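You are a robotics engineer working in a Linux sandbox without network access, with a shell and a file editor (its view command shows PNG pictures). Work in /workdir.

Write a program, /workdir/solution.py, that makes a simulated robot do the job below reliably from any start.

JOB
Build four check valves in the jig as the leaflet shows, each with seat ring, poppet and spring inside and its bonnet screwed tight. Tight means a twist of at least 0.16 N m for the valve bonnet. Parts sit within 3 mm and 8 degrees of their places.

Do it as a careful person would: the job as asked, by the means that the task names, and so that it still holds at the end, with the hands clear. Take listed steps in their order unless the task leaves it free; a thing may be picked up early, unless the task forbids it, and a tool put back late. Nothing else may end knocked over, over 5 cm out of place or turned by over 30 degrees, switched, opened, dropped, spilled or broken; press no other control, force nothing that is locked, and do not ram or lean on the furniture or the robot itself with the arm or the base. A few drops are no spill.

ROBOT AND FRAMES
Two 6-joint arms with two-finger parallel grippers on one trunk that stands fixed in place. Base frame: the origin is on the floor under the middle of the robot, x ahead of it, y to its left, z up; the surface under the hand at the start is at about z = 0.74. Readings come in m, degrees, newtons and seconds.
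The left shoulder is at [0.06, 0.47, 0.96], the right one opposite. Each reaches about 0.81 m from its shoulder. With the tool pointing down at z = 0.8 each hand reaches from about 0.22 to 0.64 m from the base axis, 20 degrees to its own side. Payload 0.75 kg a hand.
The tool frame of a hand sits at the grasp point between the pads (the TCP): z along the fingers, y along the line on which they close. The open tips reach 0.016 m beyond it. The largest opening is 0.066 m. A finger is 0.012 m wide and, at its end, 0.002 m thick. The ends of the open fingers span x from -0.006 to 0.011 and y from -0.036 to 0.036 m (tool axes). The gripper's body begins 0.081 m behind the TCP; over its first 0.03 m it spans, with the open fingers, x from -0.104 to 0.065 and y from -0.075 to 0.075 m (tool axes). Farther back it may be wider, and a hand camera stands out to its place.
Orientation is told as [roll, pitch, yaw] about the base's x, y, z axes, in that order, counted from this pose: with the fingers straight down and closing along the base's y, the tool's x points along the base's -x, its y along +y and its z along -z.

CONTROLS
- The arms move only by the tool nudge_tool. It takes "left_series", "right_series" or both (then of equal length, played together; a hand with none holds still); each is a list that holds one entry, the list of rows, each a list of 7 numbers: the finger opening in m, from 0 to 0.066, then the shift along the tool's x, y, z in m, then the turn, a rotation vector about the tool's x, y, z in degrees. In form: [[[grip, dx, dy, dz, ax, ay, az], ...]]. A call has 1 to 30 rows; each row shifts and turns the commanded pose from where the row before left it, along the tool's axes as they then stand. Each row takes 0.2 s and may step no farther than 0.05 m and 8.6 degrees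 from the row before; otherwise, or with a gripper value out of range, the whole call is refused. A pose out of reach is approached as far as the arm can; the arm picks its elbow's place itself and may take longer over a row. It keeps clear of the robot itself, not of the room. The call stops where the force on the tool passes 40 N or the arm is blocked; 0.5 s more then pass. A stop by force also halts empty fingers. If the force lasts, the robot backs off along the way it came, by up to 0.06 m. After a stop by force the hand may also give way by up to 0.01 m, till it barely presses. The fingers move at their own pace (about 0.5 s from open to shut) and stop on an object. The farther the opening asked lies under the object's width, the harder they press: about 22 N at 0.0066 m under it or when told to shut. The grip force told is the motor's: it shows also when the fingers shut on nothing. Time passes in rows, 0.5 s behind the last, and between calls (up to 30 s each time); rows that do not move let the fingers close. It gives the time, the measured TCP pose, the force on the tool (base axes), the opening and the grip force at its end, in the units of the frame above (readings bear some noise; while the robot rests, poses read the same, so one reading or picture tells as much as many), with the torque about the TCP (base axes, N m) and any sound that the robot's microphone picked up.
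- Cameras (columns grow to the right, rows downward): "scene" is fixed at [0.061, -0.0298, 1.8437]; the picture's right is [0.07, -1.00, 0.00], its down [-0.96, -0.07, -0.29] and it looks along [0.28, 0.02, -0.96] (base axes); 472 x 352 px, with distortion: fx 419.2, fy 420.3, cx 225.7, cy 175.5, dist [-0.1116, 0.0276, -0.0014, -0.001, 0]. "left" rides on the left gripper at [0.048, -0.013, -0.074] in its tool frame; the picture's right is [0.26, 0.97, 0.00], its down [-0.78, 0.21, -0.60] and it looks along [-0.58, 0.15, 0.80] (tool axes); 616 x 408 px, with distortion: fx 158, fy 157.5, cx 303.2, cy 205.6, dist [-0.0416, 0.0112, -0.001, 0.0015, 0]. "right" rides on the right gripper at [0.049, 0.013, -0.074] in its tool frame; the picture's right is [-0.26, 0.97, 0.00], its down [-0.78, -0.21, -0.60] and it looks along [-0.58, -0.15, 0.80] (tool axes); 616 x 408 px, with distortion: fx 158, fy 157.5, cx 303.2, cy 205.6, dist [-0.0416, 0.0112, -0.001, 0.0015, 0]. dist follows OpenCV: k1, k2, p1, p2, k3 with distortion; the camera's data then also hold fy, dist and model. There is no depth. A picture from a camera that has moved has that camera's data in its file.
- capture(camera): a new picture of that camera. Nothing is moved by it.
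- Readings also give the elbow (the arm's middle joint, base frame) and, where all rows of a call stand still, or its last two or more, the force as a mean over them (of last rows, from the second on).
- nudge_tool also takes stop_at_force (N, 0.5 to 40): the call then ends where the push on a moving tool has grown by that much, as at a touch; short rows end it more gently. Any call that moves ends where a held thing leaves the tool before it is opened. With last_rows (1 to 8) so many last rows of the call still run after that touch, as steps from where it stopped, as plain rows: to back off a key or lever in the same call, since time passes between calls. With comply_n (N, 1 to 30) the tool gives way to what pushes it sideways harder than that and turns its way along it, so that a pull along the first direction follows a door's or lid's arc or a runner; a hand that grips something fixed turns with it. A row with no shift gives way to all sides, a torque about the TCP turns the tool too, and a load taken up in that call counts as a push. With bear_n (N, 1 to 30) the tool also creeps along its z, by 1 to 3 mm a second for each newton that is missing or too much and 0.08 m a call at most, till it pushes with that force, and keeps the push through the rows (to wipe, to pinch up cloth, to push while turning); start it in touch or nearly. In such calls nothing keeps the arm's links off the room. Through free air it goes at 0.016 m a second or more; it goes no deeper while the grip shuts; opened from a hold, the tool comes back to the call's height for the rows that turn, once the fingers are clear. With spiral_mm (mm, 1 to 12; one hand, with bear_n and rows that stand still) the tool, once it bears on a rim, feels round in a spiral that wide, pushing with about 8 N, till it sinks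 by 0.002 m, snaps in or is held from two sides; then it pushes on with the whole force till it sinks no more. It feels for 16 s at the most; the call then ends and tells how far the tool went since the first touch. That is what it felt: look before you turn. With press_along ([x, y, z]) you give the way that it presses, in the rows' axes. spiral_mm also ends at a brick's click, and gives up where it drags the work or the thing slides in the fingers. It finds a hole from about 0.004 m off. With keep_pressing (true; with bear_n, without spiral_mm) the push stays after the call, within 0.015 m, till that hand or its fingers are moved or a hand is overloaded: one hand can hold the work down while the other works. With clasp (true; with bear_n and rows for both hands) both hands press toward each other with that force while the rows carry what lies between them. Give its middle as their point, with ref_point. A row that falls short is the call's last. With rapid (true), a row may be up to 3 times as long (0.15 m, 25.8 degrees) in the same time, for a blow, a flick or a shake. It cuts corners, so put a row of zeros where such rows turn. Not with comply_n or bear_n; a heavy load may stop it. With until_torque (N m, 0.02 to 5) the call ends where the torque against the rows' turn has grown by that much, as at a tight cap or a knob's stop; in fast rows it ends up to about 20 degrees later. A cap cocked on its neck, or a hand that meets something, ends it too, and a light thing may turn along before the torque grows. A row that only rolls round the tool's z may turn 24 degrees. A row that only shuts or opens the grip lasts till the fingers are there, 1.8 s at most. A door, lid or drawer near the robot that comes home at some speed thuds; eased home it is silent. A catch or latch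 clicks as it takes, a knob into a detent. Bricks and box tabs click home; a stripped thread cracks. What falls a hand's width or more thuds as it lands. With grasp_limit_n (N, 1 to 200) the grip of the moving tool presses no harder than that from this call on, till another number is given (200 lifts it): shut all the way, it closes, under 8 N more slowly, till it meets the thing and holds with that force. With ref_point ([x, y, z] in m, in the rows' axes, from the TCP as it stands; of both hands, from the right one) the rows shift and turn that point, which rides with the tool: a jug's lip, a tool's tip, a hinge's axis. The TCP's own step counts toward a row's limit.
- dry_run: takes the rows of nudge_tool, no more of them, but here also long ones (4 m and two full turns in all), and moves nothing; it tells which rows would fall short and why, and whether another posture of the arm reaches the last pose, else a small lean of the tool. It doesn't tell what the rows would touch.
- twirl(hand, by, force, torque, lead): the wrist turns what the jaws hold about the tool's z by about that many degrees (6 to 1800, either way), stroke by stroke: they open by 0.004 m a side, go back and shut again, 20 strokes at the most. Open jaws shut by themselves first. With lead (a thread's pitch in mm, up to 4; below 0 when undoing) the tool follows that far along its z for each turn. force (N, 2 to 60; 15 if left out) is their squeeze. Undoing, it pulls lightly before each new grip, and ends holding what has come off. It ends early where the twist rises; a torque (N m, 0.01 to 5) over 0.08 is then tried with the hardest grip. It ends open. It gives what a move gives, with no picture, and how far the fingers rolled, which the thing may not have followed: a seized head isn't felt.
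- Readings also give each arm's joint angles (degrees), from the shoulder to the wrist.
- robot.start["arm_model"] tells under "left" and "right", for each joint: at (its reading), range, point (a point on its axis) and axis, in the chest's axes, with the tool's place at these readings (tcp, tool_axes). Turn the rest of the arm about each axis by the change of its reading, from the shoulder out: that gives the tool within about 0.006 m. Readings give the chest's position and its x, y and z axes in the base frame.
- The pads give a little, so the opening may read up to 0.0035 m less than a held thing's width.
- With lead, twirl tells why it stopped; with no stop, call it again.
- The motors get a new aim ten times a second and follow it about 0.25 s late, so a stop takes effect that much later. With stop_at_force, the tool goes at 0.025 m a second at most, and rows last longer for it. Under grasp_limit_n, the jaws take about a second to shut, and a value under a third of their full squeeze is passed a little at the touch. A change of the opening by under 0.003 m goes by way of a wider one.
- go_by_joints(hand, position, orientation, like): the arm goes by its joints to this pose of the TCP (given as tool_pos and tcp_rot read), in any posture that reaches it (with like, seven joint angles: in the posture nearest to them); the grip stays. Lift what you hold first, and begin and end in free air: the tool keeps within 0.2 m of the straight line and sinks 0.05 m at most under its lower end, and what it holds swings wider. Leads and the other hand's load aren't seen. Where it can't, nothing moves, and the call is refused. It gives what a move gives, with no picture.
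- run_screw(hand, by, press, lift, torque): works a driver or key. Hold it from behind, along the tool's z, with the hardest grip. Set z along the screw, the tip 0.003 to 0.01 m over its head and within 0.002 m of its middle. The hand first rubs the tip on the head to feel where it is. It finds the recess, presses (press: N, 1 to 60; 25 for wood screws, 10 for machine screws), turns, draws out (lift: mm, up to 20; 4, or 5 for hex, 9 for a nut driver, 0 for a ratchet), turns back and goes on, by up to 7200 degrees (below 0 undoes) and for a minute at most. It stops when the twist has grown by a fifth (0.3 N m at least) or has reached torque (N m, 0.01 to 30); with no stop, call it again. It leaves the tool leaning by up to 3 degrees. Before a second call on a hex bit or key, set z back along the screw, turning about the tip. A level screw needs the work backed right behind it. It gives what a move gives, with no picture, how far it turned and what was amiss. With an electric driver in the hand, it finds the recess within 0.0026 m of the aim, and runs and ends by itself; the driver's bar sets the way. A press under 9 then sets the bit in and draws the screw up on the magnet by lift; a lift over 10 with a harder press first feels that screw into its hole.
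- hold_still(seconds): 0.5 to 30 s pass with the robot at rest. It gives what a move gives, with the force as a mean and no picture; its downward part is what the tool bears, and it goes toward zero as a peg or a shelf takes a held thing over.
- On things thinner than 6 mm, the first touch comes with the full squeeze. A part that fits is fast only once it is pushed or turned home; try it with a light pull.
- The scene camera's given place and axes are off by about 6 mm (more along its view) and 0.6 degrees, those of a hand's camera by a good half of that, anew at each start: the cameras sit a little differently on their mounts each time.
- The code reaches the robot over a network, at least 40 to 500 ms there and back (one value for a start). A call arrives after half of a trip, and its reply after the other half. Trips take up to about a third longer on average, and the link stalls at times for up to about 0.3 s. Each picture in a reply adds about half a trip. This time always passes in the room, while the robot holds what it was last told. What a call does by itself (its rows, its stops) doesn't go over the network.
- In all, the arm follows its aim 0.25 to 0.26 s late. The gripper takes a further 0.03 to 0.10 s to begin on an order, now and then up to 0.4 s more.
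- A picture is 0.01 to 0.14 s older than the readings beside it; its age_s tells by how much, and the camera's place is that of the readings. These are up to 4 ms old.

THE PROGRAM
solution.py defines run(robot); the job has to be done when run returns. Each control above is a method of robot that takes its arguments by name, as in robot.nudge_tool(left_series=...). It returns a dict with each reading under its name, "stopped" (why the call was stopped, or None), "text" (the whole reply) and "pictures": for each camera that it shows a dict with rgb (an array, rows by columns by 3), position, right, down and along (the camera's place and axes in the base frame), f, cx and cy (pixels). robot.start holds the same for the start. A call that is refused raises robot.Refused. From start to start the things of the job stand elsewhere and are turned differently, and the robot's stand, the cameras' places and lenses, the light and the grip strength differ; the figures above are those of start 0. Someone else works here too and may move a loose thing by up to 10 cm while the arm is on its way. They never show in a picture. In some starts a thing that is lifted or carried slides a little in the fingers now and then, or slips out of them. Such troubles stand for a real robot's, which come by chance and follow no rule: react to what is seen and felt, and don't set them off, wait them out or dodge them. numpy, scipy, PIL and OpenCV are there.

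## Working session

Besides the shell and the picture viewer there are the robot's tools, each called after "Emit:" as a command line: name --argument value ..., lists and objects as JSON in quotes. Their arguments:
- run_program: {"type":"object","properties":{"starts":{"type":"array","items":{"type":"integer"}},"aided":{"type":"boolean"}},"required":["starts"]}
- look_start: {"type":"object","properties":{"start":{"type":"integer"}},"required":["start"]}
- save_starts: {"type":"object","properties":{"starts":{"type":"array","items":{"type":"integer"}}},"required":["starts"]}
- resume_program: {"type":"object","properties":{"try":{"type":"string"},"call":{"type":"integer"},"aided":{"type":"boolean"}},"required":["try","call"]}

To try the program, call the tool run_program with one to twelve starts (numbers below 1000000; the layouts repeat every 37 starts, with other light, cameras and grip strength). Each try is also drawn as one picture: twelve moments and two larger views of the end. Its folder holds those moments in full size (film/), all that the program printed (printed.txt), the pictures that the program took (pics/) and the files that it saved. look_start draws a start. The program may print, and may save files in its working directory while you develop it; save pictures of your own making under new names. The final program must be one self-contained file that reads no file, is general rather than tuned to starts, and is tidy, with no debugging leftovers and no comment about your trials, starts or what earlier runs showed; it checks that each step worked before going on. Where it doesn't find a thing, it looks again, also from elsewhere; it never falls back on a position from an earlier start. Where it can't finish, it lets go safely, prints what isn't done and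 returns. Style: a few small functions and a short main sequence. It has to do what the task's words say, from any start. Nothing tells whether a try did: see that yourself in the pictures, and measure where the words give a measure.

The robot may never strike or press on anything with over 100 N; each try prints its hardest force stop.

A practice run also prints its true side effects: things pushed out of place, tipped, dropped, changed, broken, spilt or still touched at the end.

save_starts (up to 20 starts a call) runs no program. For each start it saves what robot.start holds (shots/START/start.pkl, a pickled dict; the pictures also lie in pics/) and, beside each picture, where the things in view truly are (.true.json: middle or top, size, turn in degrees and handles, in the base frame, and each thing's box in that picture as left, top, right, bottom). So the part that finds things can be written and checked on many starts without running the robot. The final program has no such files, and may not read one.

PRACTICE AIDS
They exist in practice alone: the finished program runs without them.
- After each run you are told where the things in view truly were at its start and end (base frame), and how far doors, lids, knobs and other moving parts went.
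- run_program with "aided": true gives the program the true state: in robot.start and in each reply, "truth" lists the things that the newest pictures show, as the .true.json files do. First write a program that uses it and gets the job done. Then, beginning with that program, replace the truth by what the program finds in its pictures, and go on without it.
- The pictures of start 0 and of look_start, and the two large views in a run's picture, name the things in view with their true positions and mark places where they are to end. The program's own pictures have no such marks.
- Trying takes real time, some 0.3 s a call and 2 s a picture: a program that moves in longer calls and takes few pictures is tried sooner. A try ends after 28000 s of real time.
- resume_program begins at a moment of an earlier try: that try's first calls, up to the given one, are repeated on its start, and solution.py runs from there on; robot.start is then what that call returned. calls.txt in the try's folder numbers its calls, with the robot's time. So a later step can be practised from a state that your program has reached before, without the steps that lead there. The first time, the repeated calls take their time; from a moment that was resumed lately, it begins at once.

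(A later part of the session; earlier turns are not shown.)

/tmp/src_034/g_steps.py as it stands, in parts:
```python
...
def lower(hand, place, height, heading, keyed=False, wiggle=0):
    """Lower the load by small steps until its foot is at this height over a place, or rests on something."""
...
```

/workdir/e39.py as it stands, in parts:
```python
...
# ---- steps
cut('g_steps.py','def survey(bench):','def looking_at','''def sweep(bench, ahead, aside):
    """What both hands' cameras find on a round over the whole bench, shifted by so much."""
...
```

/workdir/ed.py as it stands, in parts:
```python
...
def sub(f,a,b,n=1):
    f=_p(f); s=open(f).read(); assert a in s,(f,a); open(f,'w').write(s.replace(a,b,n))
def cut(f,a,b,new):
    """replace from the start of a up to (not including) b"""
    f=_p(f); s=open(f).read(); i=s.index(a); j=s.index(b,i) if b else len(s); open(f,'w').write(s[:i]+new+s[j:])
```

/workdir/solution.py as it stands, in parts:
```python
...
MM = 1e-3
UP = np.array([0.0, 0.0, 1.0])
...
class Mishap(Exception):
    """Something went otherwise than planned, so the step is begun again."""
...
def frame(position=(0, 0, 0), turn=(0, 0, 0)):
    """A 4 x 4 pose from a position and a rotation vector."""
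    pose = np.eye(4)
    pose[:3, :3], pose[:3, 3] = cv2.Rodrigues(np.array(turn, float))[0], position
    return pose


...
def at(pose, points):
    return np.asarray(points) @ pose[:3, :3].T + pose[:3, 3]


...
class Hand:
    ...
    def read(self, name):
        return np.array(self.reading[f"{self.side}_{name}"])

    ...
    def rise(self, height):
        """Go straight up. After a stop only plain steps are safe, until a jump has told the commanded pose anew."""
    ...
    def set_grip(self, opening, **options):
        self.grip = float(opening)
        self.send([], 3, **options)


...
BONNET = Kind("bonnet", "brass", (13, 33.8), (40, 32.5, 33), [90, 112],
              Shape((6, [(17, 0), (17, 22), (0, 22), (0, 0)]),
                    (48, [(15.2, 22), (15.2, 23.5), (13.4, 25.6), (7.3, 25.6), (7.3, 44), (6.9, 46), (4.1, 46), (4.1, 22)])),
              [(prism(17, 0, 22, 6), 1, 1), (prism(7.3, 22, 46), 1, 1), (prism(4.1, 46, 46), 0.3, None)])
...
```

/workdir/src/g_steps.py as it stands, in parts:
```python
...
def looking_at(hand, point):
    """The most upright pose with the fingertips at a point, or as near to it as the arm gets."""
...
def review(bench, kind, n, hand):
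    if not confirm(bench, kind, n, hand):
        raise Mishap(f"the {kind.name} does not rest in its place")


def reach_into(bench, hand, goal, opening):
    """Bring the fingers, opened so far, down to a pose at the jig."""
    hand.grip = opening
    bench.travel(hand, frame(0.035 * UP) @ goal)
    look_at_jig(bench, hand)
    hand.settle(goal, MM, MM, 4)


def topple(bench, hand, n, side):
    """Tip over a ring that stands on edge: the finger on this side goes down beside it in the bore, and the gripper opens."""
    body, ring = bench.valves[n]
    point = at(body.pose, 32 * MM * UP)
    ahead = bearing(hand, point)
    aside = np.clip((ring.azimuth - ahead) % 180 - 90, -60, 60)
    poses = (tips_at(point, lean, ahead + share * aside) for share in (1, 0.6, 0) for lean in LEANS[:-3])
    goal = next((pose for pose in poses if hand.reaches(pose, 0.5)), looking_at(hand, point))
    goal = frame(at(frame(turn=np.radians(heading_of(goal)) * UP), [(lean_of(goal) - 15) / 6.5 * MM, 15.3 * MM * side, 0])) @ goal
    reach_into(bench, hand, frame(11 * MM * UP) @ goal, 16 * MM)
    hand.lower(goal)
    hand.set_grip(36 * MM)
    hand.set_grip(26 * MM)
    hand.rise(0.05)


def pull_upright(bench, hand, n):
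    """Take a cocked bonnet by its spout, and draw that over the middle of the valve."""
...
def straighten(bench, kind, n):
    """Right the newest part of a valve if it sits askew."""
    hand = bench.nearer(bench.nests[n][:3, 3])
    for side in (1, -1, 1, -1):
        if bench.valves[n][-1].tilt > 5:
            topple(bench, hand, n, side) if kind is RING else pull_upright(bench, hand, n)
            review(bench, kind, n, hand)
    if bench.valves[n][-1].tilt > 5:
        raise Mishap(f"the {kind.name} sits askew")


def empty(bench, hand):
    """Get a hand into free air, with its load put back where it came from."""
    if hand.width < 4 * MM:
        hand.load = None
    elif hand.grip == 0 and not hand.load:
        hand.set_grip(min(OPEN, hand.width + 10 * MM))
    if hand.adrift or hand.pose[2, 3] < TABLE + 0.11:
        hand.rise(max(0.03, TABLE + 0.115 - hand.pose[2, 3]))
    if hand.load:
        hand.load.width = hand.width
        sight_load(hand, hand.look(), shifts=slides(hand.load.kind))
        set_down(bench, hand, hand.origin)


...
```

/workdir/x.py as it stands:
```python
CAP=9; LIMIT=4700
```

```bash
cd /workdir; grep -vE "placed|target" runs/044*/log.txt | cut -c1-150 | head -40
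```

```text
229    CONFIRM seat ring 2 [-0.2 -0.4 14. ] yaw 41.8 tilt 90.0 0.00 T[-3.2  0.6] z[11. 38.] tilt 82 yaw 123.0
229 STEP fit seat ring 2 t=454
229  TOPPLE left 2 1 az -139 bearing -47
240      lower [-0.8 -0.4 -1.1] [ 4.3 -3.3  5.6]
244    CONFIRM seat ring 2 [-0.2 -0.4 14. ] yaw 46.5 tilt 90.0 0.00 T[-4.2  0.6] z[11. 37.] tilt 90 yaw 148.0
244  TOPPLE left 2 -1 az -134 bearing -47
253      lower [-0.5 -0.2  3.4] [-12.8  14.9  10.6]
257    CONFIRM seat ring 2 [-0.2 -0.4 14. ] yaw 57.4 tilt 90.0 0.00 T[-3.2  1.6] z[11. 37.] tilt 90 yaw 149.0
257  TOPPLE left 2 1 az -123 bearing -47
268      lower [-1.  -0.4  0.3] [ 1.1 -1.3  4. ]
272    CONFIRM seat ring 2 [-0.2 -0.4 14. ] yaw 37.8 tilt 90.0 0.00 T[-4.2  0.6] z[11. 38.] tilt 101 yaw -174.0
272  TOPPLE left 2 -1 az -143 bearing -47
284      lower [ 1.2 -0.7  3.2] [ 10.6 -13.3  14.5]
288    CONFIRM seat ring 2 [-0.2 -0.4 14. ] yaw 56.8 tilt 90.0 0.00 T[-2.2  2.6] z[11. 37.] tilt 90 yaw 150.0
288 PRINT trying again: the seat ring sits askew
288 searched [0, 3, 0, 0, 0] [('pop', 412, -282, 0.89, np.True_), ('pop', 404, -86, 0.88, np.True_)]
288  TOPPLE left 2 1 az -124 bearing -47
297      lower [-1.   0.6 -0.1] [-18.4  21.2   1.9]
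301    CONFIRM seat ring 2 [-0.2 -0.4 14. ] yaw 48.1 tilt 90.0 0.00 T[-2.2  3.6] z[11. 37.] tilt 93 yaw 161.0
301  TOPPLE left 2 -1 az -132 bearing -47
307      lower [ 1.6 -0.2  0.6] [-7.3  8.8  5.5]
311    CONFIRM seat ring 2 [-0.2 -0.4 14. ] yaw 58.8 tilt 90.0 0.00 T[-2.2  2.6] z[12. 37.] tilt 90 yaw 150.0
311  TOPPLE left 2 1 az -122 bearing -47
322      lower [ 2.7 -1.2  8. ] [ 13.2 -13.5  12.8]
326    CONFIRM seat ring 2 [-0.2 -0.4 14. ] yaw 52.1 tilt 90.0 0.00 T[-3.2  3.6] z[11. 37.] tilt 90 yaw 151.0
326  TOPPLE left 2 -1 az -128 bearing -47
336      lower [ 0.5  0.1 -0.7] [ 13.7 -18.6   7.6]
340    CONFIRM seat ring 2 [-0.2 -0.4 14. ] yaw 62.8 tilt 90.0 0.00 T[-2.2  4.6] z[11. 37.] tilt 85 yaw 132.0
340 PRINT trying again: the seat ring sits askew
340 searched [0, 3, 0, 0, 0] [('pop', 412, -282, 0.89, np.True_), ('pop', 404, -86, 0.88, np.True_)]
340  TOPPLE left 2 1 az -118 bearing -47
347      lower [-0.1 -0.1  0. ] [ 2.4 -3.4  2.8]
351    CONFIRM seat ring 2 [-0.2 -0.4 14. ] yaw 30.6 tilt 90.0 0.00 T[-4.2  0.6] z[11. 38.] tilt 111 yaw -155.0
351  TOPPLE left 2 -1 az -150 bearing -47
362      lower [ 0.  -0.9  4. ] [-13.1  15.9   9.1]
366    CONFIRM seat ring 2 [-0.2 -0.4 14. ] yaw 61.3 tilt 90.0 0.00 T[-3.2  1.6] z[12. 37.] tilt 118 yaw -141.0
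366  TOPPLE left 2 1 az -119 bearing -47
376      lower [-0.5 -0.4 -0.8] [ 4.3 -6.1  5.6]
380    CONFIRM seat ring 2 [-0.2 -0.4 14. ] yaw 59.7 tilt 90.0 0.00 T[-3.2  1.6] z[11. 36.] tilt 129 yaw -143.0
380  TOPPLE left 2 -1 az -121 bearing -47
```

```bash
cd /workdir && python - <<'P'
from ed import *
sub('g_steps.py','''    hand.set_grip(36 * MM)
    hand.set_grip(26 * MM)
    hand.rise(0.05)

''','''    hand.set_grip(44 * MM)
    hand.set_grip(28 * MM)
    hand.rise(0.05)


def stir(bench, hand, n):
    """Push a ring that leans in its body down with the shut fingertips."""
    goal = looking_at(hand, at(bench.nests[n], 30 * MM * UP))
    reach_into(bench, hand, frame(0.014 * UP) @ goal, 0)
    hand.lower(goal, wiggle=True)
    hand.rise(0.05)

''')
cut('g_steps.py','    for side in (1, -1, 1, -1):','def empty(','''    for side in (0, 1, 0, -1, 0, 1, 0):
        if bench.valves[n][-1].tilt < 5:
            return
        if kind is BONNET:
            pull_upright(bench, hand, n)
        elif side:
            topple(bench, hand, n, side)
        else:
            stir(bench, hand, n)
        review(bench, kind, n, hand)
    raise Mishap(f"the {kind.name} sits askew")


''')
P
echo "CAP=10; LIMIT=3400" > x.py; EXP=x.py ./mk.sh; python -c "import ast;ast.parse(open('solution.py').read())"; rm -rf /tmp/src_045; cp -r src /tmp/src_045; df -h /workdir | tail -1
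```

```text
/dev/vda        252G   11G   72G  13% /
```

Emit:
run_program --starts '[37,38,39,40,41,42,43,44,45,46,47,48]' --aided true

```text
start 37: the program ran to its end; ended at 1454 s after 841 calls; force stops 0; side effects: none; picture: runs/045_start37/film.png
truly, at the start (base frame, m): valve body middle [0.386, 0.234, 0.764], turned -102.0 degrees; valve body middle [0.511, 0.287, 0.764], turned 156.0 degrees; valve body middle [0.421, 0.019, 0.76], turned 100.0 degrees; valve body middle [0.524, 0.226, 0.764], turned 111.0 degrees; seat ring middle [0.562, -0.267, 0.748], turned 81.0 degrees; seat ring middle [0.688, -0.278, 0.744], turned 95.0 degrees; seat ring middle [0.403, 0.076, 0.744], turned 74.0 degrees; seat ring middle [0.68, -0.393, 0.744], turned -109.0 degrees; poppet middle [0.381, -0.145, 0.753], turned -110.0 degrees; poppet middle [0.396, -0.092, 0.753], turned 54.0 degrees; poppet middle [0.419, -0.033, 0.753], turned 46.0 degrees; poppet middle [0.348, -0.012, 0.753], turned 1.0 degrees; valve spring middle [0.321, -0.277, 0.75], turned -176.0 degrees; valve spring middle [0.606, 0.021, 0.75], turned 62.0 degrees; valve spring middle [0.697, -0.338, 0.75], turned -63.0 degrees; valve spring middle [0.439, -0.078, 0.75], turned 112.0 degrees
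truly, at the end (base frame, m): valve body middle [0.523, 0.086, 0.772], turned -90.0 degrees; valve body middle [0.524, 0.021, 0.772], turned 150.0 degrees; valve body middle [0.523, -0.042, 0.772], turned 90.0 degrees; valve body middle [0.523, -0.106, 0.772], turned 90.0 degrees; poppet middle [0.523, -0.106, 0.787], turned -116.0 degrees; poppet middle [0.522, -0.042, 0.787], turned 53.0 degrees; valve spring middle [0.524, 0.086, 0.79], turned -128.0 degrees; valve spring middle [0.606, 0.021, 0.75], turned 62.0 degrees; valve spring middle [0.522, -0.042, 0.79], turned -42.0 degrees; valve spring middle [0.524, 0.02, 0.79], turned 113.0 degrees; valve bonnet middle [0.383, 0.126, 0.763], turned 169.0 degrees; valve bonnet middle [0.34, 0.048, 0.763], turned 151.0 degrees; valve bonnet middle [0.349, 0.368, 0.763], turned 30.0 degrees; valve bonnet middle [0.526, 0.38, 0.763], turned -178.0 degrees; blue hose plug middle [0.391, 0.418, 0.748], turned 90.0 degrees; blue hose plug middle [0.391, 0.472, 0.748], turned 90.0 degrees
63 trying again: there is no longer room to grip the spring from this side
361 trying again: the seat ring was not gripped well
838 stopped: no spring is to be found within reach
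838 not done: valve 1 from the right lacks spring, bonnet, tightening; valve 2 from the right lacks bonnet, tightening; valve 3 from the right lacks bonnet, tightening; valve 4 from the right lacks bonnet, tightening

start 38: the program ran to its end; ended at 2682 s after 1536 calls; force stops 0; side effects: cv bonnet is still touched; cv bonnet is still touched; picture: runs/045_start38/film.png
truly, at the start (base frame, m): valve body middle [0.359, 0.04, 0.76], turned -26.0 degrees; valve body middle [0.318, -0.038, 0.76], turned 168.0 degrees; valve body middle [0.557, 0.258, 0.764], turned -174.0 degrees; valve body middle [0.596, 0.054, 0.76], turned 1.0 degrees; seat ring middle [0.607, -0.117, 0.744], turned 48.0 degrees; seat ring middle [0.32, -0.391, 0.744], turned -17.0 degrees; seat ring middle [0.412, -0.17, 0.744], turned 170.0 degrees; seat ring middle [0.351, -0.101, 0.744], turned 160.0 degrees; poppet middle [0.668, -0.375, 0.753], turned -111.0 degrees; poppet middle [0.444, -0.477, 0.753], turned 28.0 degrees; poppet middle [0.394, -0.028, 0.753], turned 118.0 degrees; poppet middle [0.381, -0.312, 0.757], turned 101.0 degrees; valve spring middle [0.651, -0.303, 0.75], turned -53.0 degrees; valve spring middle [0.361, -0.466, 0.75], turned -158.0 degrees; valve spring middle [0.484, -0.483, 0.75], turned -50.0 degrees; valve spring middle [0.373, -0.366, 0.754], turned -141.0 degrees
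truly, at the end (base frame, m): valve body middle [0.524, -0.156, 0.772], turned 150.0 degrees; valve body middle [0.524, -0.091, 0.773], turned -28.0 degrees; poppet middle [0.524, -0.157, 0.787], turned 134.0 degrees; valve spring middle [0.523, -0.157, 0.79], turned 64.0 degrees; valve bonnet middle [0.524, 0.036, 0.803], turned 108.0 degrees; valve bonnet middle [0.524, -0.028, 0.803], turned 102.0 degrees; valve bonnet middle [0.545, -0.09, 0.805], turned -28.0 degrees; valve bonnet middle [0.523, -0.093, 0.838], turned -161.0 degrees; valve leaflet middle [0.738, -0.064, 0.873], turned -89.0 degrees; blue hose plug middle [0.391, 0.368, 0.748], turned 90.0 degrees; blue kit tray middle [0.467, -0.31, 0.746], turned -91.0 degrees; blue hose plug middle [0.391, 0.422, 0.748], turned 90.0 degrees; yellow hose plug middle [0.379, 0.473, 0.748], turned 90.0 degrees; blue air hose middle [0.482, 0.396, 0.744]; yellow hose plug middle [0.379, 0.527, 0.748], turned 90.0 degrees; black kit tray middle [0.474, 0.195, 0.746], turned -90.0 degrees
1070 trying again: the bonnet is not yet tight
1141 trying again: the bonnet does not rest in its place
1273 trying again: the bonnet is no longer where it was
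1316 trying again: the bonnet is no longer where it was

start 39: the program ran to its end; ended at 2478 s after 1343 calls; force stops 0; side effects: none; picture: runs/045_start39/film.png
truly, at the start (base frame, m): valve body middle [0.546, 0.066, 0.76], turned -77.0 degrees; valve body middle [0.438, 0.177, 0.764], turned 151.0 degrees; valve body middle [0.317, 0.115, 0.76], turned -1.0 degrees; valve body middle [0.536, 0.192, 0.764], turned 144.0 degrees; seat ring middle [0.652, -0.33, 0.744], turned -168.0 degrees; seat ring middle [0.395, -0.397, 0.744], turned 31.0 degrees; seat ring middle [0.324, 0.043, 0.744], turned 80.0 degrees; seat ring middle [0.596, -0.294, 0.744], turned -154.0 degrees; poppet middle [0.433, -0.341, 0.757], turned -100.0 degrees; poppet middle [0.316, -0.104, 0.753], turned -94.0 degrees; poppet middle [0.533, -0.155, 0.753], turned -58.0 degrees; poppet middle [0.561, -0.075, 0.753], turned -137.0 degrees; valve spring middle [0.391, -0.045, 0.75], turned -175.0 degrees; valve spring middle [0.264, -0.098, 0.75], turned 114.0 degrees; valve spring middle [0.395, -0.167, 0.75], turned -161.0 degrees; valve spring middle [0.412, -0.235, 0.754], turned 84.0 degrees
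truly, at the end (base frame, m): valve body middle [0.474, 0.086, 0.772], turned 146.0 degrees; valve body middle [0.474, 0.022, 0.772], turned 26.0 degrees; valve body middle [0.474, -0.106, 0.772], turned 26.0 degrees; valve bonnet middle [0.474, -0.042, 0.803], turned 121.0 degrees; valve bonnet middle [0.474, 0.022, 0.803], turned -15.0 degrees; valve bonnet middle [0.474, 0.086, 0.803], turned 156.0 degrees; valve bonnet middle [0.474, -0.106, 0.803], turned -155.0 degrees; blue hose plug middle [0.341, 0.418, 0.748], turned 90.0 degrees; blue hose plug middle [0.341, 0.472, 0.748], turned 90.0 degrees; short divider strip middle [0.368, -0.525, 0.771], turned -90.0 degrees; blue kit tray middle [0.423, -0.266, 0.746], turned -90.0 degrees; short divider strip middle [0.406, -0.525, 0.771], turned -90.0 degrees; blue air hose middle [0.432, 0.446, 0.744]; black kit tray middle [0.424, 0.245, 0.746], turned -90.0 degrees; short divider strip middle [0.444, -0.525, 0.771], turned -90.0 degrees; yellow hose plug middle [0.329, 0.523, 0.748], turned 90.0 degrees
611 trying again: there is no longer room to grip the spring from this side

start 40: the program ran to its end; ended at 2890 s after 1416 calls; force stops 0; side effects: none; picture: runs/045_start40/film.png
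truly, at the start (base frame, m): valve body middle [0.412, 0.045, 0.76], turned -1.0 degrees; valve body middle [0.423, -0.046, 0.76], turned 44.0 degrees; valve body middle [0.395, 0.188, 0.76], turned 28.0 degrees; valve body middle [0.76, 0.297, 0.76], turned 93.0 degrees; seat ring middle [0.417, 0.133, 0.744], turned 138.0 degrees; seat ring middle [0.337, -0.064, 0.744], turned 95.0 degrees; seat ring middle [0.311, 0.046, 0.744], turned -68.0 degrees; seat ring middle [0.517, -0.338, 0.744], turned 147.0 degrees; poppet middle [0.365, 0.004, 0.753], turned 132.0 degrees; poppet middle [0.642, -0.382, 0.753], turned -3.0 degrees; poppet middle [0.608, -0.082, 0.753], turned -88.0 degrees; poppet middle [0.421, -0.239, 0.757], turned -125.0 degrees; valve spring middle [0.37, 0.113, 0.75], turned 18.0 degrees; valve spring middle [0.366, -0.248, 0.754], turned -147.0 degrees; valve spring middle [0.615, -0.017, 0.75], turned -150.0 degrees; valve spring middle [0.433, -0.137, 0.754], turned -146.0 degrees
truly, at the end (base frame, m): valve body middle [0.524, -0.056, 0.772], turned 26.0 degrees; valve body middle [0.524, 0.073, 0.772], turned 30.0 degrees; valve spring middle [0.524, 0.073, 0.79], turned 24.0 degrees; valve bonnet middle [0.524, -0.056, 0.803], turned -156.0 degrees; valve bonnet middle [0.524, 0.008, 0.803], turned -136.0 degrees; short divider strip middle [0.418, -0.475, 0.771], turned -90.0 degrees; short divider strip middle [0.456, -0.475, 0.771], turned -90.0 degrees; black kit tray middle [0.474, 0.296, 0.746], turned -90.0 degrees; short divider strip middle [0.494, -0.475, 0.771], turned -90.0 degrees; blue kit tray middle [0.474, -0.214, 0.746], turned -90.0 degrees; strip rack middle [0.494, -0.475, 0.753], turned -90.0 degrees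; long divider strip middle [0.532, -0.475, 0.771], turned -90.0 degrees; blue air hose middle [0.482, 0.496, 0.744]; long divider strip middle [0.57, -0.475, 0.771], turned -90.0 degrees; yellow air hose middle [0.471, 0.6, 0.744]
59 trying again: the poppet is no longer where it was
978 trying again: the bonnet does not rest in its place
1119 trying again: the way is out of the left arm's reach

start 41: the program ran to its end; ended at 2655 s after 1390 calls; force stops 0; side effects: none; picture: runs/045_start41/film.png
truly, at the start (base frame, m): valve body middle [0.315, 0.235, 0.76], turned 167.0 degrees; valve body middle [0.363, -0.186, 0.76], turned 138.0 degrees; valve body middle [0.605, -0.148, 0.76], turned 116.0 degrees; valve body middle [0.48, 0.288, 0.76], turned -86.0 degrees; seat ring middle [0.324, -0.068, 0.744], turned -153.0 degrees; seat ring middle [0.418, -0.053, 0.744], turned -172.0 degrees; seat ring middle [0.606, -0.047, 0.744], turned 118.0 degrees; seat ring middle [0.363, -0.293, 0.748], turned 155.0 degrees; poppet middle [0.427, -0.206, 0.753], turned 32.0 degrees; poppet middle [0.402, -0.509, 0.753], turned -86.0 degrees; poppet middle [0.549, -0.335, 0.757], turned 78.0 degrees; poppet middle [0.372, -0.416, 0.757], turned -122.0 degrees; valve spring middle [0.336, -0.535, 0.75], turned 4.0 degrees; valve spring middle [0.547, -0.287, 0.754], turned 8.0 degrees; valve spring middle [0.743, -0.442, 0.75], turned 92.0 degrees; valve spring middle [0.654, -0.405, 0.75], turned 74.0 degrees
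truly, at the end (base frame, m): valve body middle [0.524, -0.206, 0.772], turned 146.0 degrees; valve body middle [0.524, -0.078, 0.772], turned 146.0 degrees; valve body middle [0.524, -0.142, 0.772], turned -94.0 degrees; valve spring middle [0.524, -0.206, 0.79], turned -34.0 degrees; valve bonnet middle [0.524, -0.078, 0.803], turned -171.0 degrees; valve bonnet middle [0.524, -0.206, 0.803], turned -162.0 degrees; valve bonnet middle [0.524, -0.014, 0.803], turned -174.0 degrees; valve bonnet middle [0.524, -0.142, 0.803], turned 139.0 degrees; blue hose plug middle [0.391, 0.372, 0.748], turned 90.0 degrees; blue hose plug middle [0.391, 0.318, 0.748], turned 90.0 degrees; blue kit tray middle [0.473, -0.366, 0.746], turned -90.0 degrees; blue air hose middle [0.482, 0.346, 0.744]; yellow air hose middle [0.471, 0.45, 0.744]; short divider strip middle [0.418, -0.625, 0.771], turned -90.0 degrees; red air tap middle [0.566, 0.545, 0.796], turned to 0.0 degrees (shut 0.0, open -90.0); black kit tray middle [0.474, 0.145, 0.746], turned -90.0 degrees
truly, parts that move: red air tap turns from 0 (shut) to -90 (open) degrees: 0 at the start, 0 to 0 on the way, 0 at the end
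396 trying again: there is no longer room to grip the seat ring from this side

start 42: the program ran to its end; ended at 2837 s after 1401 calls; force stops 0; side effects: cv bonnet is still touched; picture: runs/045_start42/film.png
truly, at the start (base frame, m): valve body middle [0.457, 0.126, 0.76], turned 163.0 degrees; valve body middle [0.504, 0.286, 0.764], turned -15.0 degrees; valve body middle [0.563, 0.177, 0.764], turned 111.0 degrees; valve body middle [0.697, 0.295, 0.76], turned 100.0 degrees; seat ring middle [0.402, 0.101, 0.744], turned 92.0 degrees; seat ring middle [0.42, -0.104, 0.744], turned -63.0 degrees; seat ring middle [0.331, -0.084, 0.744], turned 173.0 degrees; seat ring middle [0.443, 0.057, 0.744], turned 26.0 degrees; poppet middle [0.387, -0.395, 0.753], turned 69.0 degrees; poppet middle [0.587, -0.327, 0.757], turned -94.0 degrees; poppet middle [0.581, -0.155, 0.753], turned -80.0 degrees; poppet middle [0.414, -0.148, 0.753], turned 20.0 degrees; valve spring middle [0.515, -0.153, 0.75], turned 11.0 degrees; valve spring middle [0.353, 0.02, 0.75], turned -26.0 degrees; valve spring middle [0.373, -0.136, 0.75], turned 151.0 degrees; valve spring middle [0.602, -0.401, 0.75], turned 179.0 degrees
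truly, at the end (base frame, m): valve body middle [0.524, 0.086, 0.772], turned 147.0 degrees; valve body middle [0.524, 0.022, 0.772], turned -34.0 degrees; valve body middle [0.524, -0.106, 0.772], turned 26.0 degrees; valve body middle [0.524, -0.042, 0.772], turned 86.0 degrees; poppet middle [0.523, -0.106, 0.787], turned -82.0 degrees; valve spring middle [0.522, -0.106, 0.791], turned -8.0 degrees; valve bonnet middle [0.524, 0.086, 0.803], turned 155.0 degrees; valve bonnet middle [0.523, -0.106, 0.805], turned 121.0 degrees; valve bonnet middle [0.524, 0.022, 0.803], turned -146.0 degrees; valve bonnet middle [0.524, -0.042, 0.803], turned -166.0 degrees; blue kit tray middle [0.474, -0.265, 0.746], turned -90.0 degrees; valve leaflet middle [0.719, -0.011, 0.873], turned -86.0 degrees; blue hose plug middle [0.391, 0.418, 0.748], turned 90.0 degrees; blue hose plug middle [0.391, 0.472, 0.748], turned 90.0 degrees; yellow hose plug middle [0.379, 0.523, 0.748], turned 90.0 degrees; blue air hose middle [0.482, 0.446, 0.744]
1050 trying again: the bonnet is not yet tight
1282 trying again: stopped in row 14 (right hand): the held thing left the tool; the commanded pose is now the measured one

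start 43: the program ran to its end; ended at 2038 s after 1092 calls; force stops 1, the hardest at 40 N; side effects: cv bonnet is still touched; picture: runs/045_start43/film.png
truly, at the start (base frame, m): valve body middle [0.311, 0.367, 0.76], turned -177.0 degrees; valve body middle [0.384, 0.307, 0.764], turned 61.0 degrees; valve body middle [0.403, 0.113, 0.76], turned 8.0 degrees; valve body middle [0.663, 0.338, 0.76], turned -138.0 degrees; seat ring middle [0.436, 0.031, 0.744], turned -170.0 degrees; seat ring middle [0.462, 0.098, 0.744], turned -178.0 degrees; seat ring middle [0.678, -0.267, 0.744], turned -25.0 degrees; seat ring middle [0.61, -0.071, 0.744], turned -41.0 degrees; poppet middle [0.414, -0.01, 0.753], turned -65.0 degrees; poppet middle [0.382, -0.075, 0.753], turned -17.0 degrees; poppet middle [0.429, -0.06, 0.753], turned -29.0 degrees; poppet middle [0.388, -0.364, 0.753], turned -18.0 degrees; valve spring middle [0.738, -0.284, 0.75], turned -45.0 degrees; valve spring middle [0.606, 0.03, 0.75], turned -146.0 degrees; valve spring middle [0.378, -0.29, 0.754], turned 128.0 degrees; valve spring middle [0.334, -0.357, 0.75], turned 120.0 degrees
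truly, at the end (base frame, m): valve body middle [0.524, 0.136, 0.772], turned 150.0 degrees; valve body middle [0.524, 0.072, 0.772], turned 29.0 degrees; valve body middle [0.524, -0.056, 0.772], turned -30.0 degrees; valve body middle [0.524, 0.008, 0.772], turned -153.0 degrees; valve spring middle [0.523, 0.073, 0.79], turned -21.0 degrees; valve spring middle [0.525, 0.137, 0.79], turned 106.0 degrees; valve bonnet middle [0.512, -0.039, 0.921], turned 90.0 degrees; valve bonnet middle [0.524, 0.008, 0.803], turned -12.0 degrees; valve bonnet middle [0.503, 0.274, 0.767], turned 115.0 degrees; valve bonnet middle [0.524, -0.056, 0.807], turned -102.0 degrees; valve leaflet middle [0.741, 0.04, 0.873], turned -90.0 degrees; blue kit tray middle [0.474, -0.215, 0.746], turned -90.0 degrees; short divider strip middle [0.418, -0.475, 0.771], turned -90.0 degrees; short divider strip middle [0.456, -0.475, 0.771], turned -90.0 degrees; short divider strip middle [0.494, -0.475, 0.771], turned -90.0 degrees; strip rack middle [0.494, -0.475, 0.753], turned -90.0 degrees
346 trying again: the seat ring was not gripped well
954 trying again: the bonnet does not rest in its place
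1084 trying again: stopped in row 10 (left hand): the force on the tool passed its limit at 40 N (the readings are from after the stop); the commanded pose is now the measured one
1085 trying again: the left arm fell short
1086 trying again: the left arm fell short
1087 trying again: the left arm fell short
1088 trying again: the left arm fell short
1089 trying again: the left arm fell short
1090 trying again: the left arm fell short
1091 trying again: the left arm fell short
1092 trying again: the left arm fell short

start 44: the program ran to its end; ended at 2179 s after 1240 calls; force stops 0; side effects: cv bonnet is still touched; picture: runs/045_start44/film.png
truly, at the start (base frame, m): valve body middle [0.308, 0.137, 0.76], turned -82.0 degrees; valve body middle [0.348, 0.276, 0.764], turned -72.0 degrees; valve body middle [0.518, 0.291, 0.764], turned 94.0 degrees; valve body middle [0.411, 0.135, 0.76], turned 95.0 degrees; seat ring middle [0.298, -0.055, 0.744], turned 114.0 degrees; seat ring middle [0.313, -0.213, 0.748], turned -133.0 degrees; seat ring middle [0.404, -0.127, 0.744], turned -82.0 degrees; seat ring middle [0.386, -0.395, 0.744], turned -132.0 degrees; poppet middle [0.401, -0.015, 0.753], turned 38.0 degrees; poppet middle [0.35, -0.28, 0.757], turned 154.0 degrees; poppet middle [0.516, -0.294, 0.757], turned 75.0 degrees; poppet middle [0.603, -0.328, 0.753], turned -140.0 degrees; valve spring middle [0.274, 0.008, 0.75], turned 44.0 degrees; valve spring middle [0.344, -0.327, 0.754], turned 78.0 degrees; valve spring middle [0.289, -0.127, 0.75], turned -177.0 degrees; valve spring middle [0.358, -0.09, 0.75], turned -144.0 degrees
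truly, at the end (base frame, m): valve body middle [0.473, -0.106, 0.772], turned -90.0 degrees; valve body middle [0.474, -0.042, 0.772], turned -30.0 degrees; valve body middle [0.48, 0.018, 0.774], turned 65.0 degrees; valve body middle [0.474, 0.085, 0.772], turned 90.0 degrees; poppet middle [0.473, 0.085, 0.787], turned -130.0 degrees; valve spring middle [0.496, 0.004, 0.778], turned 51.0 degrees; valve spring middle [0.473, -0.106, 0.79], turned 74.0 degrees; valve spring middle [0.473, 0.085, 0.79], turned -166.0 degrees; valve spring middle [0.474, -0.042, 0.79], turned -146.0 degrees; valve bonnet middle [0.365, -0.08, 0.817], turned 83.0 degrees; valve bonnet middle [0.412, 0.027, 0.761], turned 172.0 degrees; valve bonnet middle [0.526, -0.022, 0.763], turned 7.0 degrees; valve bonnet middle [0.375, 0.015, 0.757], turned 126.0 degrees; blue kit tray middle [0.423, -0.266, 0.746], turned -90.0 degrees; short divider strip middle [0.368, -0.525, 0.771], turned -90.0 degrees; short divider strip middle [0.406, -0.525, 0.771], turned -90.0 degrees
281 trying again: the seat ring was not gripped well
630 trying again: the bonnet is no longer where it was
673 trying again: the bonnet does not rest in its place
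788 trying again: the way is out of the left arm's reach
879 trying again: the bonnet is no longer where it was
1036 trying again: the bonnet does not rest in its place
1116 trying again: the bonnet does not rest in its place
1180 trying again: the bonnet does not rest in its place
1189 trying again: there is no longer room to grip the bonnet from this side
1204 trying again: stopped in row 6 (left hand): the held thing left the tool; the commanded pose is now the measured one
1240 trying again: there is no room to set the bonnet down

start 45: the program ran to its end; ended at 3086 s after 1401 calls; force stops 0; side effects: none; picture: runs/045_start45/film.png
truly, at the start (base frame, m): valve body middle [0.422, 0.354, 0.76], turned -11.0 degrees; valve body middle [0.475, -0.123, 0.76], turned -56.0 degrees; valve body middle [0.388, 0.028, 0.76], turned 88.0 degrees; valve body middle [0.719, 0.25, 0.76], turned 46.0 degrees; seat ring middle [0.532, -0.342, 0.748], turned -81.0 degrees; seat ring middle [0.5, -0.407, 0.744], turned -49.0 degrees; seat ring middle [0.415, -0.075, 0.744], turned -170.0 degrees; seat ring middle [0.597, -0.296, 0.748], turned 21.0 degrees; poppet middle [0.541, -0.162, 0.753], turned -33.0 degrees; poppet middle [0.48, -0.049, 0.753], turned 105.0 degrees; poppet middle [0.642, -0.267, 0.757], turned -179.0 degrees; poppet middle [0.516, -0.208, 0.757], turned 115.0 degrees; valve spring middle [0.366, -0.319, 0.75], turned -57.0 degrees; valve spring middle [0.484, -0.266, 0.754], turned -50.0 degrees; valve spring middle [0.766, -0.361, 0.75], turned -85.0 degrees; valve spring middle [0.411, -0.122, 0.75], turned 108.0 degrees
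truly, at the end (base frame, m): valve body middle [0.574, 0.086, 0.772], turned -29.0 degrees; valve body middle [0.574, -0.043, 0.772], turned -30.0 degrees; valve body middle [0.66, -0.001, 0.756], turned 91.0 degrees; valve body middle [0.574, -0.106, 0.772], turned 90.0 degrees; poppet middle [0.557, 0.011, 0.767], turned -58.0 degrees; poppet middle [0.634, -0.025, 0.748], turned 31.0 degrees; poppet middle [0.572, 0.041, 0.768], turned -144.0 degrees; valve spring middle [0.366, -0.319, 0.75], turned -57.0 degrees; valve spring middle [0.483, -0.267, 0.754], turned -50.0 degrees; valve spring middle [0.766, -0.361, 0.75], turned -85.0 degrees; valve spring middle [0.411, -0.122, 0.75], turned 108.0 degrees; valve bonnet middle [0.556, 0.382, 0.763], turned -11.0 degrees; valve bonnet middle [0.473, 0.027, 0.763], turned -23.0 degrees; valve bonnet middle [0.542, 0.21, 0.767], turned -171.0 degrees; valve bonnet middle [0.366, 0.171, 0.763], turned 21.0 degrees; blue hose plug middle [0.441, 0.418, 0.748], turned 90.0 degrees
172 trying again: stopped in row 13 (left hand): the held thing left the tool; the commanded pose is now the measured one
462 trying again: the poppet does not rest in its place
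652 trying again: the poppet does not rest in its place
824 trying again: the poppet does not rest in its place
1003 trying again: the poppet does not rest in its place
1371 trying again: the poppet is no longer where it was

start 46: the program ran to its end; ended at 2816 s after 1499 calls; force stops 0; side effects: none; picture: runs/045_start46/film.png
truly, at the start (base frame, m): valve body middle [0.351, 0.424, 0.76], turned -104.0 degrees; valve body middle [0.387, -0.016, 0.76], turned -120.0 degrees; valve body middle [0.338, 0.148, 0.76], turned -106.0 degrees; valve body middle [0.613, -0.017, 0.76], turned 2.0 degrees; seat ring middle [0.382, 0.089, 0.744], turned 91.0 degrees; seat ring middle [0.317, -0.075, 0.744], turned -55.0 degrees; seat ring middle [0.474, -0.37, 0.744], turned 44.0 degrees; seat ring middle [0.425, -0.076, 0.744], turned 151.0 degrees; poppet middle [0.333, 0.023, 0.753], turned 178.0 degrees; poppet middle [0.302, -0.207, 0.753], turned -58.0 degrees; poppet middle [0.41, -0.216, 0.757], turned -118.0 degrees; poppet middle [0.375, -0.079, 0.753], turned -177.0 degrees; valve spring middle [0.583, -0.33, 0.75], turned 156.0 degrees; valve spring middle [0.333, -0.021, 0.75], turned -34.0 degrees; valve spring middle [0.545, -0.169, 0.754], turned 96.0 degrees; valve spring middle [0.462, -0.229, 0.754], turned 88.0 degrees
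truly, at the end (base frame, m): valve body middle [0.524, 0.072, 0.772], turned -154.0 degrees; valve body middle [0.524, 0.008, 0.772], turned -93.0 degrees; valve body middle [0.524, 0.136, 0.772], turned 26.0 degrees; poppet middle [0.443, 0.044, 0.748], turned 95.0 degrees; valve bonnet middle [0.524, 0.072, 0.803], turned -140.0 degrees; valve bonnet middle [0.524, -0.056, 0.803], turned 136.0 degrees; valve bonnet middle [0.524, 0.008, 0.803], turned 157.0 degrees; valve bonnet middle [0.524, 0.136, 0.805], turned 1.0 degrees; black kit tray middle [0.474, 0.295, 0.746], turned -90.0 degrees; valve leaflet middle [0.746, 0.04, 0.873], turned -91.0 degrees; short divider strip middle [0.418, -0.475, 0.771], turned -90.0 degrees; short divider strip middle [0.456, -0.475, 0.771], turned -90.0 degrees; short divider strip middle [0.494, -0.475, 0.771], turned -90.0 degrees; strip rack middle [0.494, -0.475, 0.753], turned -90.0 degrees; blue kit tray middle [0.474, -0.216, 0.746], turned -90.0 degrees; long divider strip middle [0.532, -0.475, 0.771], turned -90.0 degrees
94 trying again: stopped in row 16 (left hand): the held thing left the tool; the commanded pose is now the measured one
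635 trying again: stopped in row 13 (left hand): the held thing left the tool; the commanded pose is now the measured one

start 47: the program ran to its end; ended at 3033 s after 1375 calls; force stops 0; side effects: none; picture: runs/045_start47/film.png
truly, at the start (base frame, m): valve body middle [0.445, 0.28, 0.764], turned -1.0 degrees; valve body middle [0.327, 0.186, 0.76], turned -76.0 degrees; valve body middle [0.384, 0.101, 0.76], turned -24.0 degrees; valve body middle [0.361, -0.001, 0.76], turned -77.0 degrees; seat ring middle [0.601, 0.051, 0.744], turned 163.0 degrees; seat ring middle [0.312, -0.209, 0.744], turned 103.0 degrees; seat ring middle [0.6, -0.028, 0.744], turned -153.0 degrees; seat ring middle [0.548, -0.34, 0.744], turned 74.0 degrees; poppet middle [0.349, -0.097, 0.753], turned -129.0 degrees; poppet middle [0.324, -0.16, 0.753], turned -152.0 degrees; poppet middle [0.414, -0.034, 0.753], turned -105.0 degrees; poppet middle [0.361, -0.375, 0.753], turned 137.0 degrees; valve spring middle [0.43, -0.384, 0.75], turned -9.0 degrees; valve spring middle [0.41, -0.346, 0.75], turned 120.0 degrees; valve spring middle [0.404, -0.085, 0.75], turned -119.0 degrees; valve spring middle [0.388, 0.049, 0.75], turned -4.0 degrees
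truly, at the end (base frame, m): valve body middle [0.524, 0.137, 0.772], turned -30.0 degrees; valve body middle [0.529, 0.069, 0.776], turned -60.0 degrees; valve body middle [0.524, 0.008, 0.772], turned -32.0 degrees; valve body middle [0.524, -0.056, 0.772], turned -94.0 degrees; valve spring middle [0.523, 0.138, 0.79], turned 119.0 degrees; valve bonnet middle [0.524, -0.056, 0.803], turned 148.0 degrees; valve bonnet middle [0.546, 0.033, 0.776], turned -27.0 degrees; valve bonnet middle [0.53, 0.07, 0.812], turned 157.0 degrees; valve bonnet middle [0.524, 0.007, 0.803], turned -133.0 degrees; short divider strip middle [0.418, -0.475, 0.771], turned -90.0 degrees; black kit tray middle [0.484, 0.319, 0.746], turned -88.0 degrees; short divider strip middle [0.456, -0.475, 0.771], turned -90.0 degrees; short divider strip middle [0.494, -0.475, 0.771], turned -90.0 degrees; strip rack middle [0.494, -0.475, 0.753], turned -90.0 degrees; long divider strip middle [0.532, -0.475, 0.771], turned -90.0 degrees; blue kit tray middle [0.474, -0.215, 0.746], turned -90.0 degrees
102 trying again: the seat ring was not gripped well
1104 trying again: the bonnet is not yet tight
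1167 trying again: the bonnet does not rest in its place
1331 trying again: the bonnet does not rest in its place

start 48: the program ran to its end; ended at 2600 s after 1328 calls; force stops 0; side effects: none; picture: runs/045_start48/film.png
truly, at the start (base frame, m): valve body middle [0.427, 0.215, 0.764], turned 67.0 degrees; valve body middle [0.514, 0.18, 0.764], turned -18.0 degrees; valve body middle [0.307, 0.112, 0.76], turned -46.0 degrees; valve body middle [0.533, 0.315, 0.764], turned 86.0 degrees; seat ring middle [0.399, 0.07, 0.744], turned -23.0 degrees; seat ring middle [0.549, -0.068, 0.744], turned -65.0 degrees; seat ring middle [0.406, -0.425, 0.744], turned -82.0 degrees; seat ring middle [0.555, 0.028, 0.744], turned 131.0 degrees; poppet middle [0.548, -0.163, 0.753], turned -41.0 degrees; poppet middle [0.3, -0.129, 0.753], turned -129.0 degrees; poppet middle [0.603, -0.285, 0.753], turned 139.0 degrees; poppet middle [0.362, -0.417, 0.753], turned -7.0 degrees; valve spring middle [0.303, -0.002, 0.75], turned 73.0 degrees; valve spring middle [0.27, -0.058, 0.75], turned -160.0 degrees; valve spring middle [0.315, -0.198, 0.754], turned 89.0 degrees; valve spring middle [0.356, -0.054, 0.75], turned 160.0 degrees
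truly, at the end (base frame, m): valve body middle [0.474, -0.042, 0.772], turned 86.0 degrees; valve body middle [0.474, 0.086, 0.772], turned -34.0 degrees; valve body middle [0.474, 0.022, 0.772], turned -34.0 degrees; valve body middle [0.474, -0.106, 0.772], turned 26.0 degrees; valve bonnet middle [0.474, 0.086, 0.803], turned 154.0 degrees; valve bonnet middle [0.474, 0.022, 0.803], turned 46.0 degrees; valve bonnet middle [0.474, -0.106, 0.803], turned -152.0 degrees; valve bonnet middle [0.474, -0.042, 0.803], turned -99.0 degrees; blue hose plug middle [0.341, 0.418, 0.748], turned 90.0 degrees; blue hose plug middle [0.341, 0.472, 0.748], turned 90.0 degrees; blue air hose middle [0.432, 0.446, 0.744]; short divider strip middle [0.368, -0.525, 0.771], turned -90.0 degrees; blue kit tray middle [0.424, -0.265, 0.746], turned -90.0 degrees; short divider strip middle [0.406, -0.525, 0.771], turned -90.0 degrees; black kit tray middle [0.424, 0.245, 0.746], turned -90.0 degrees; yellow hose plug middle [0.329, 0.523, 0.748], turned 90.0 degrees
984 trying again: the bonnet is not yet tight
```

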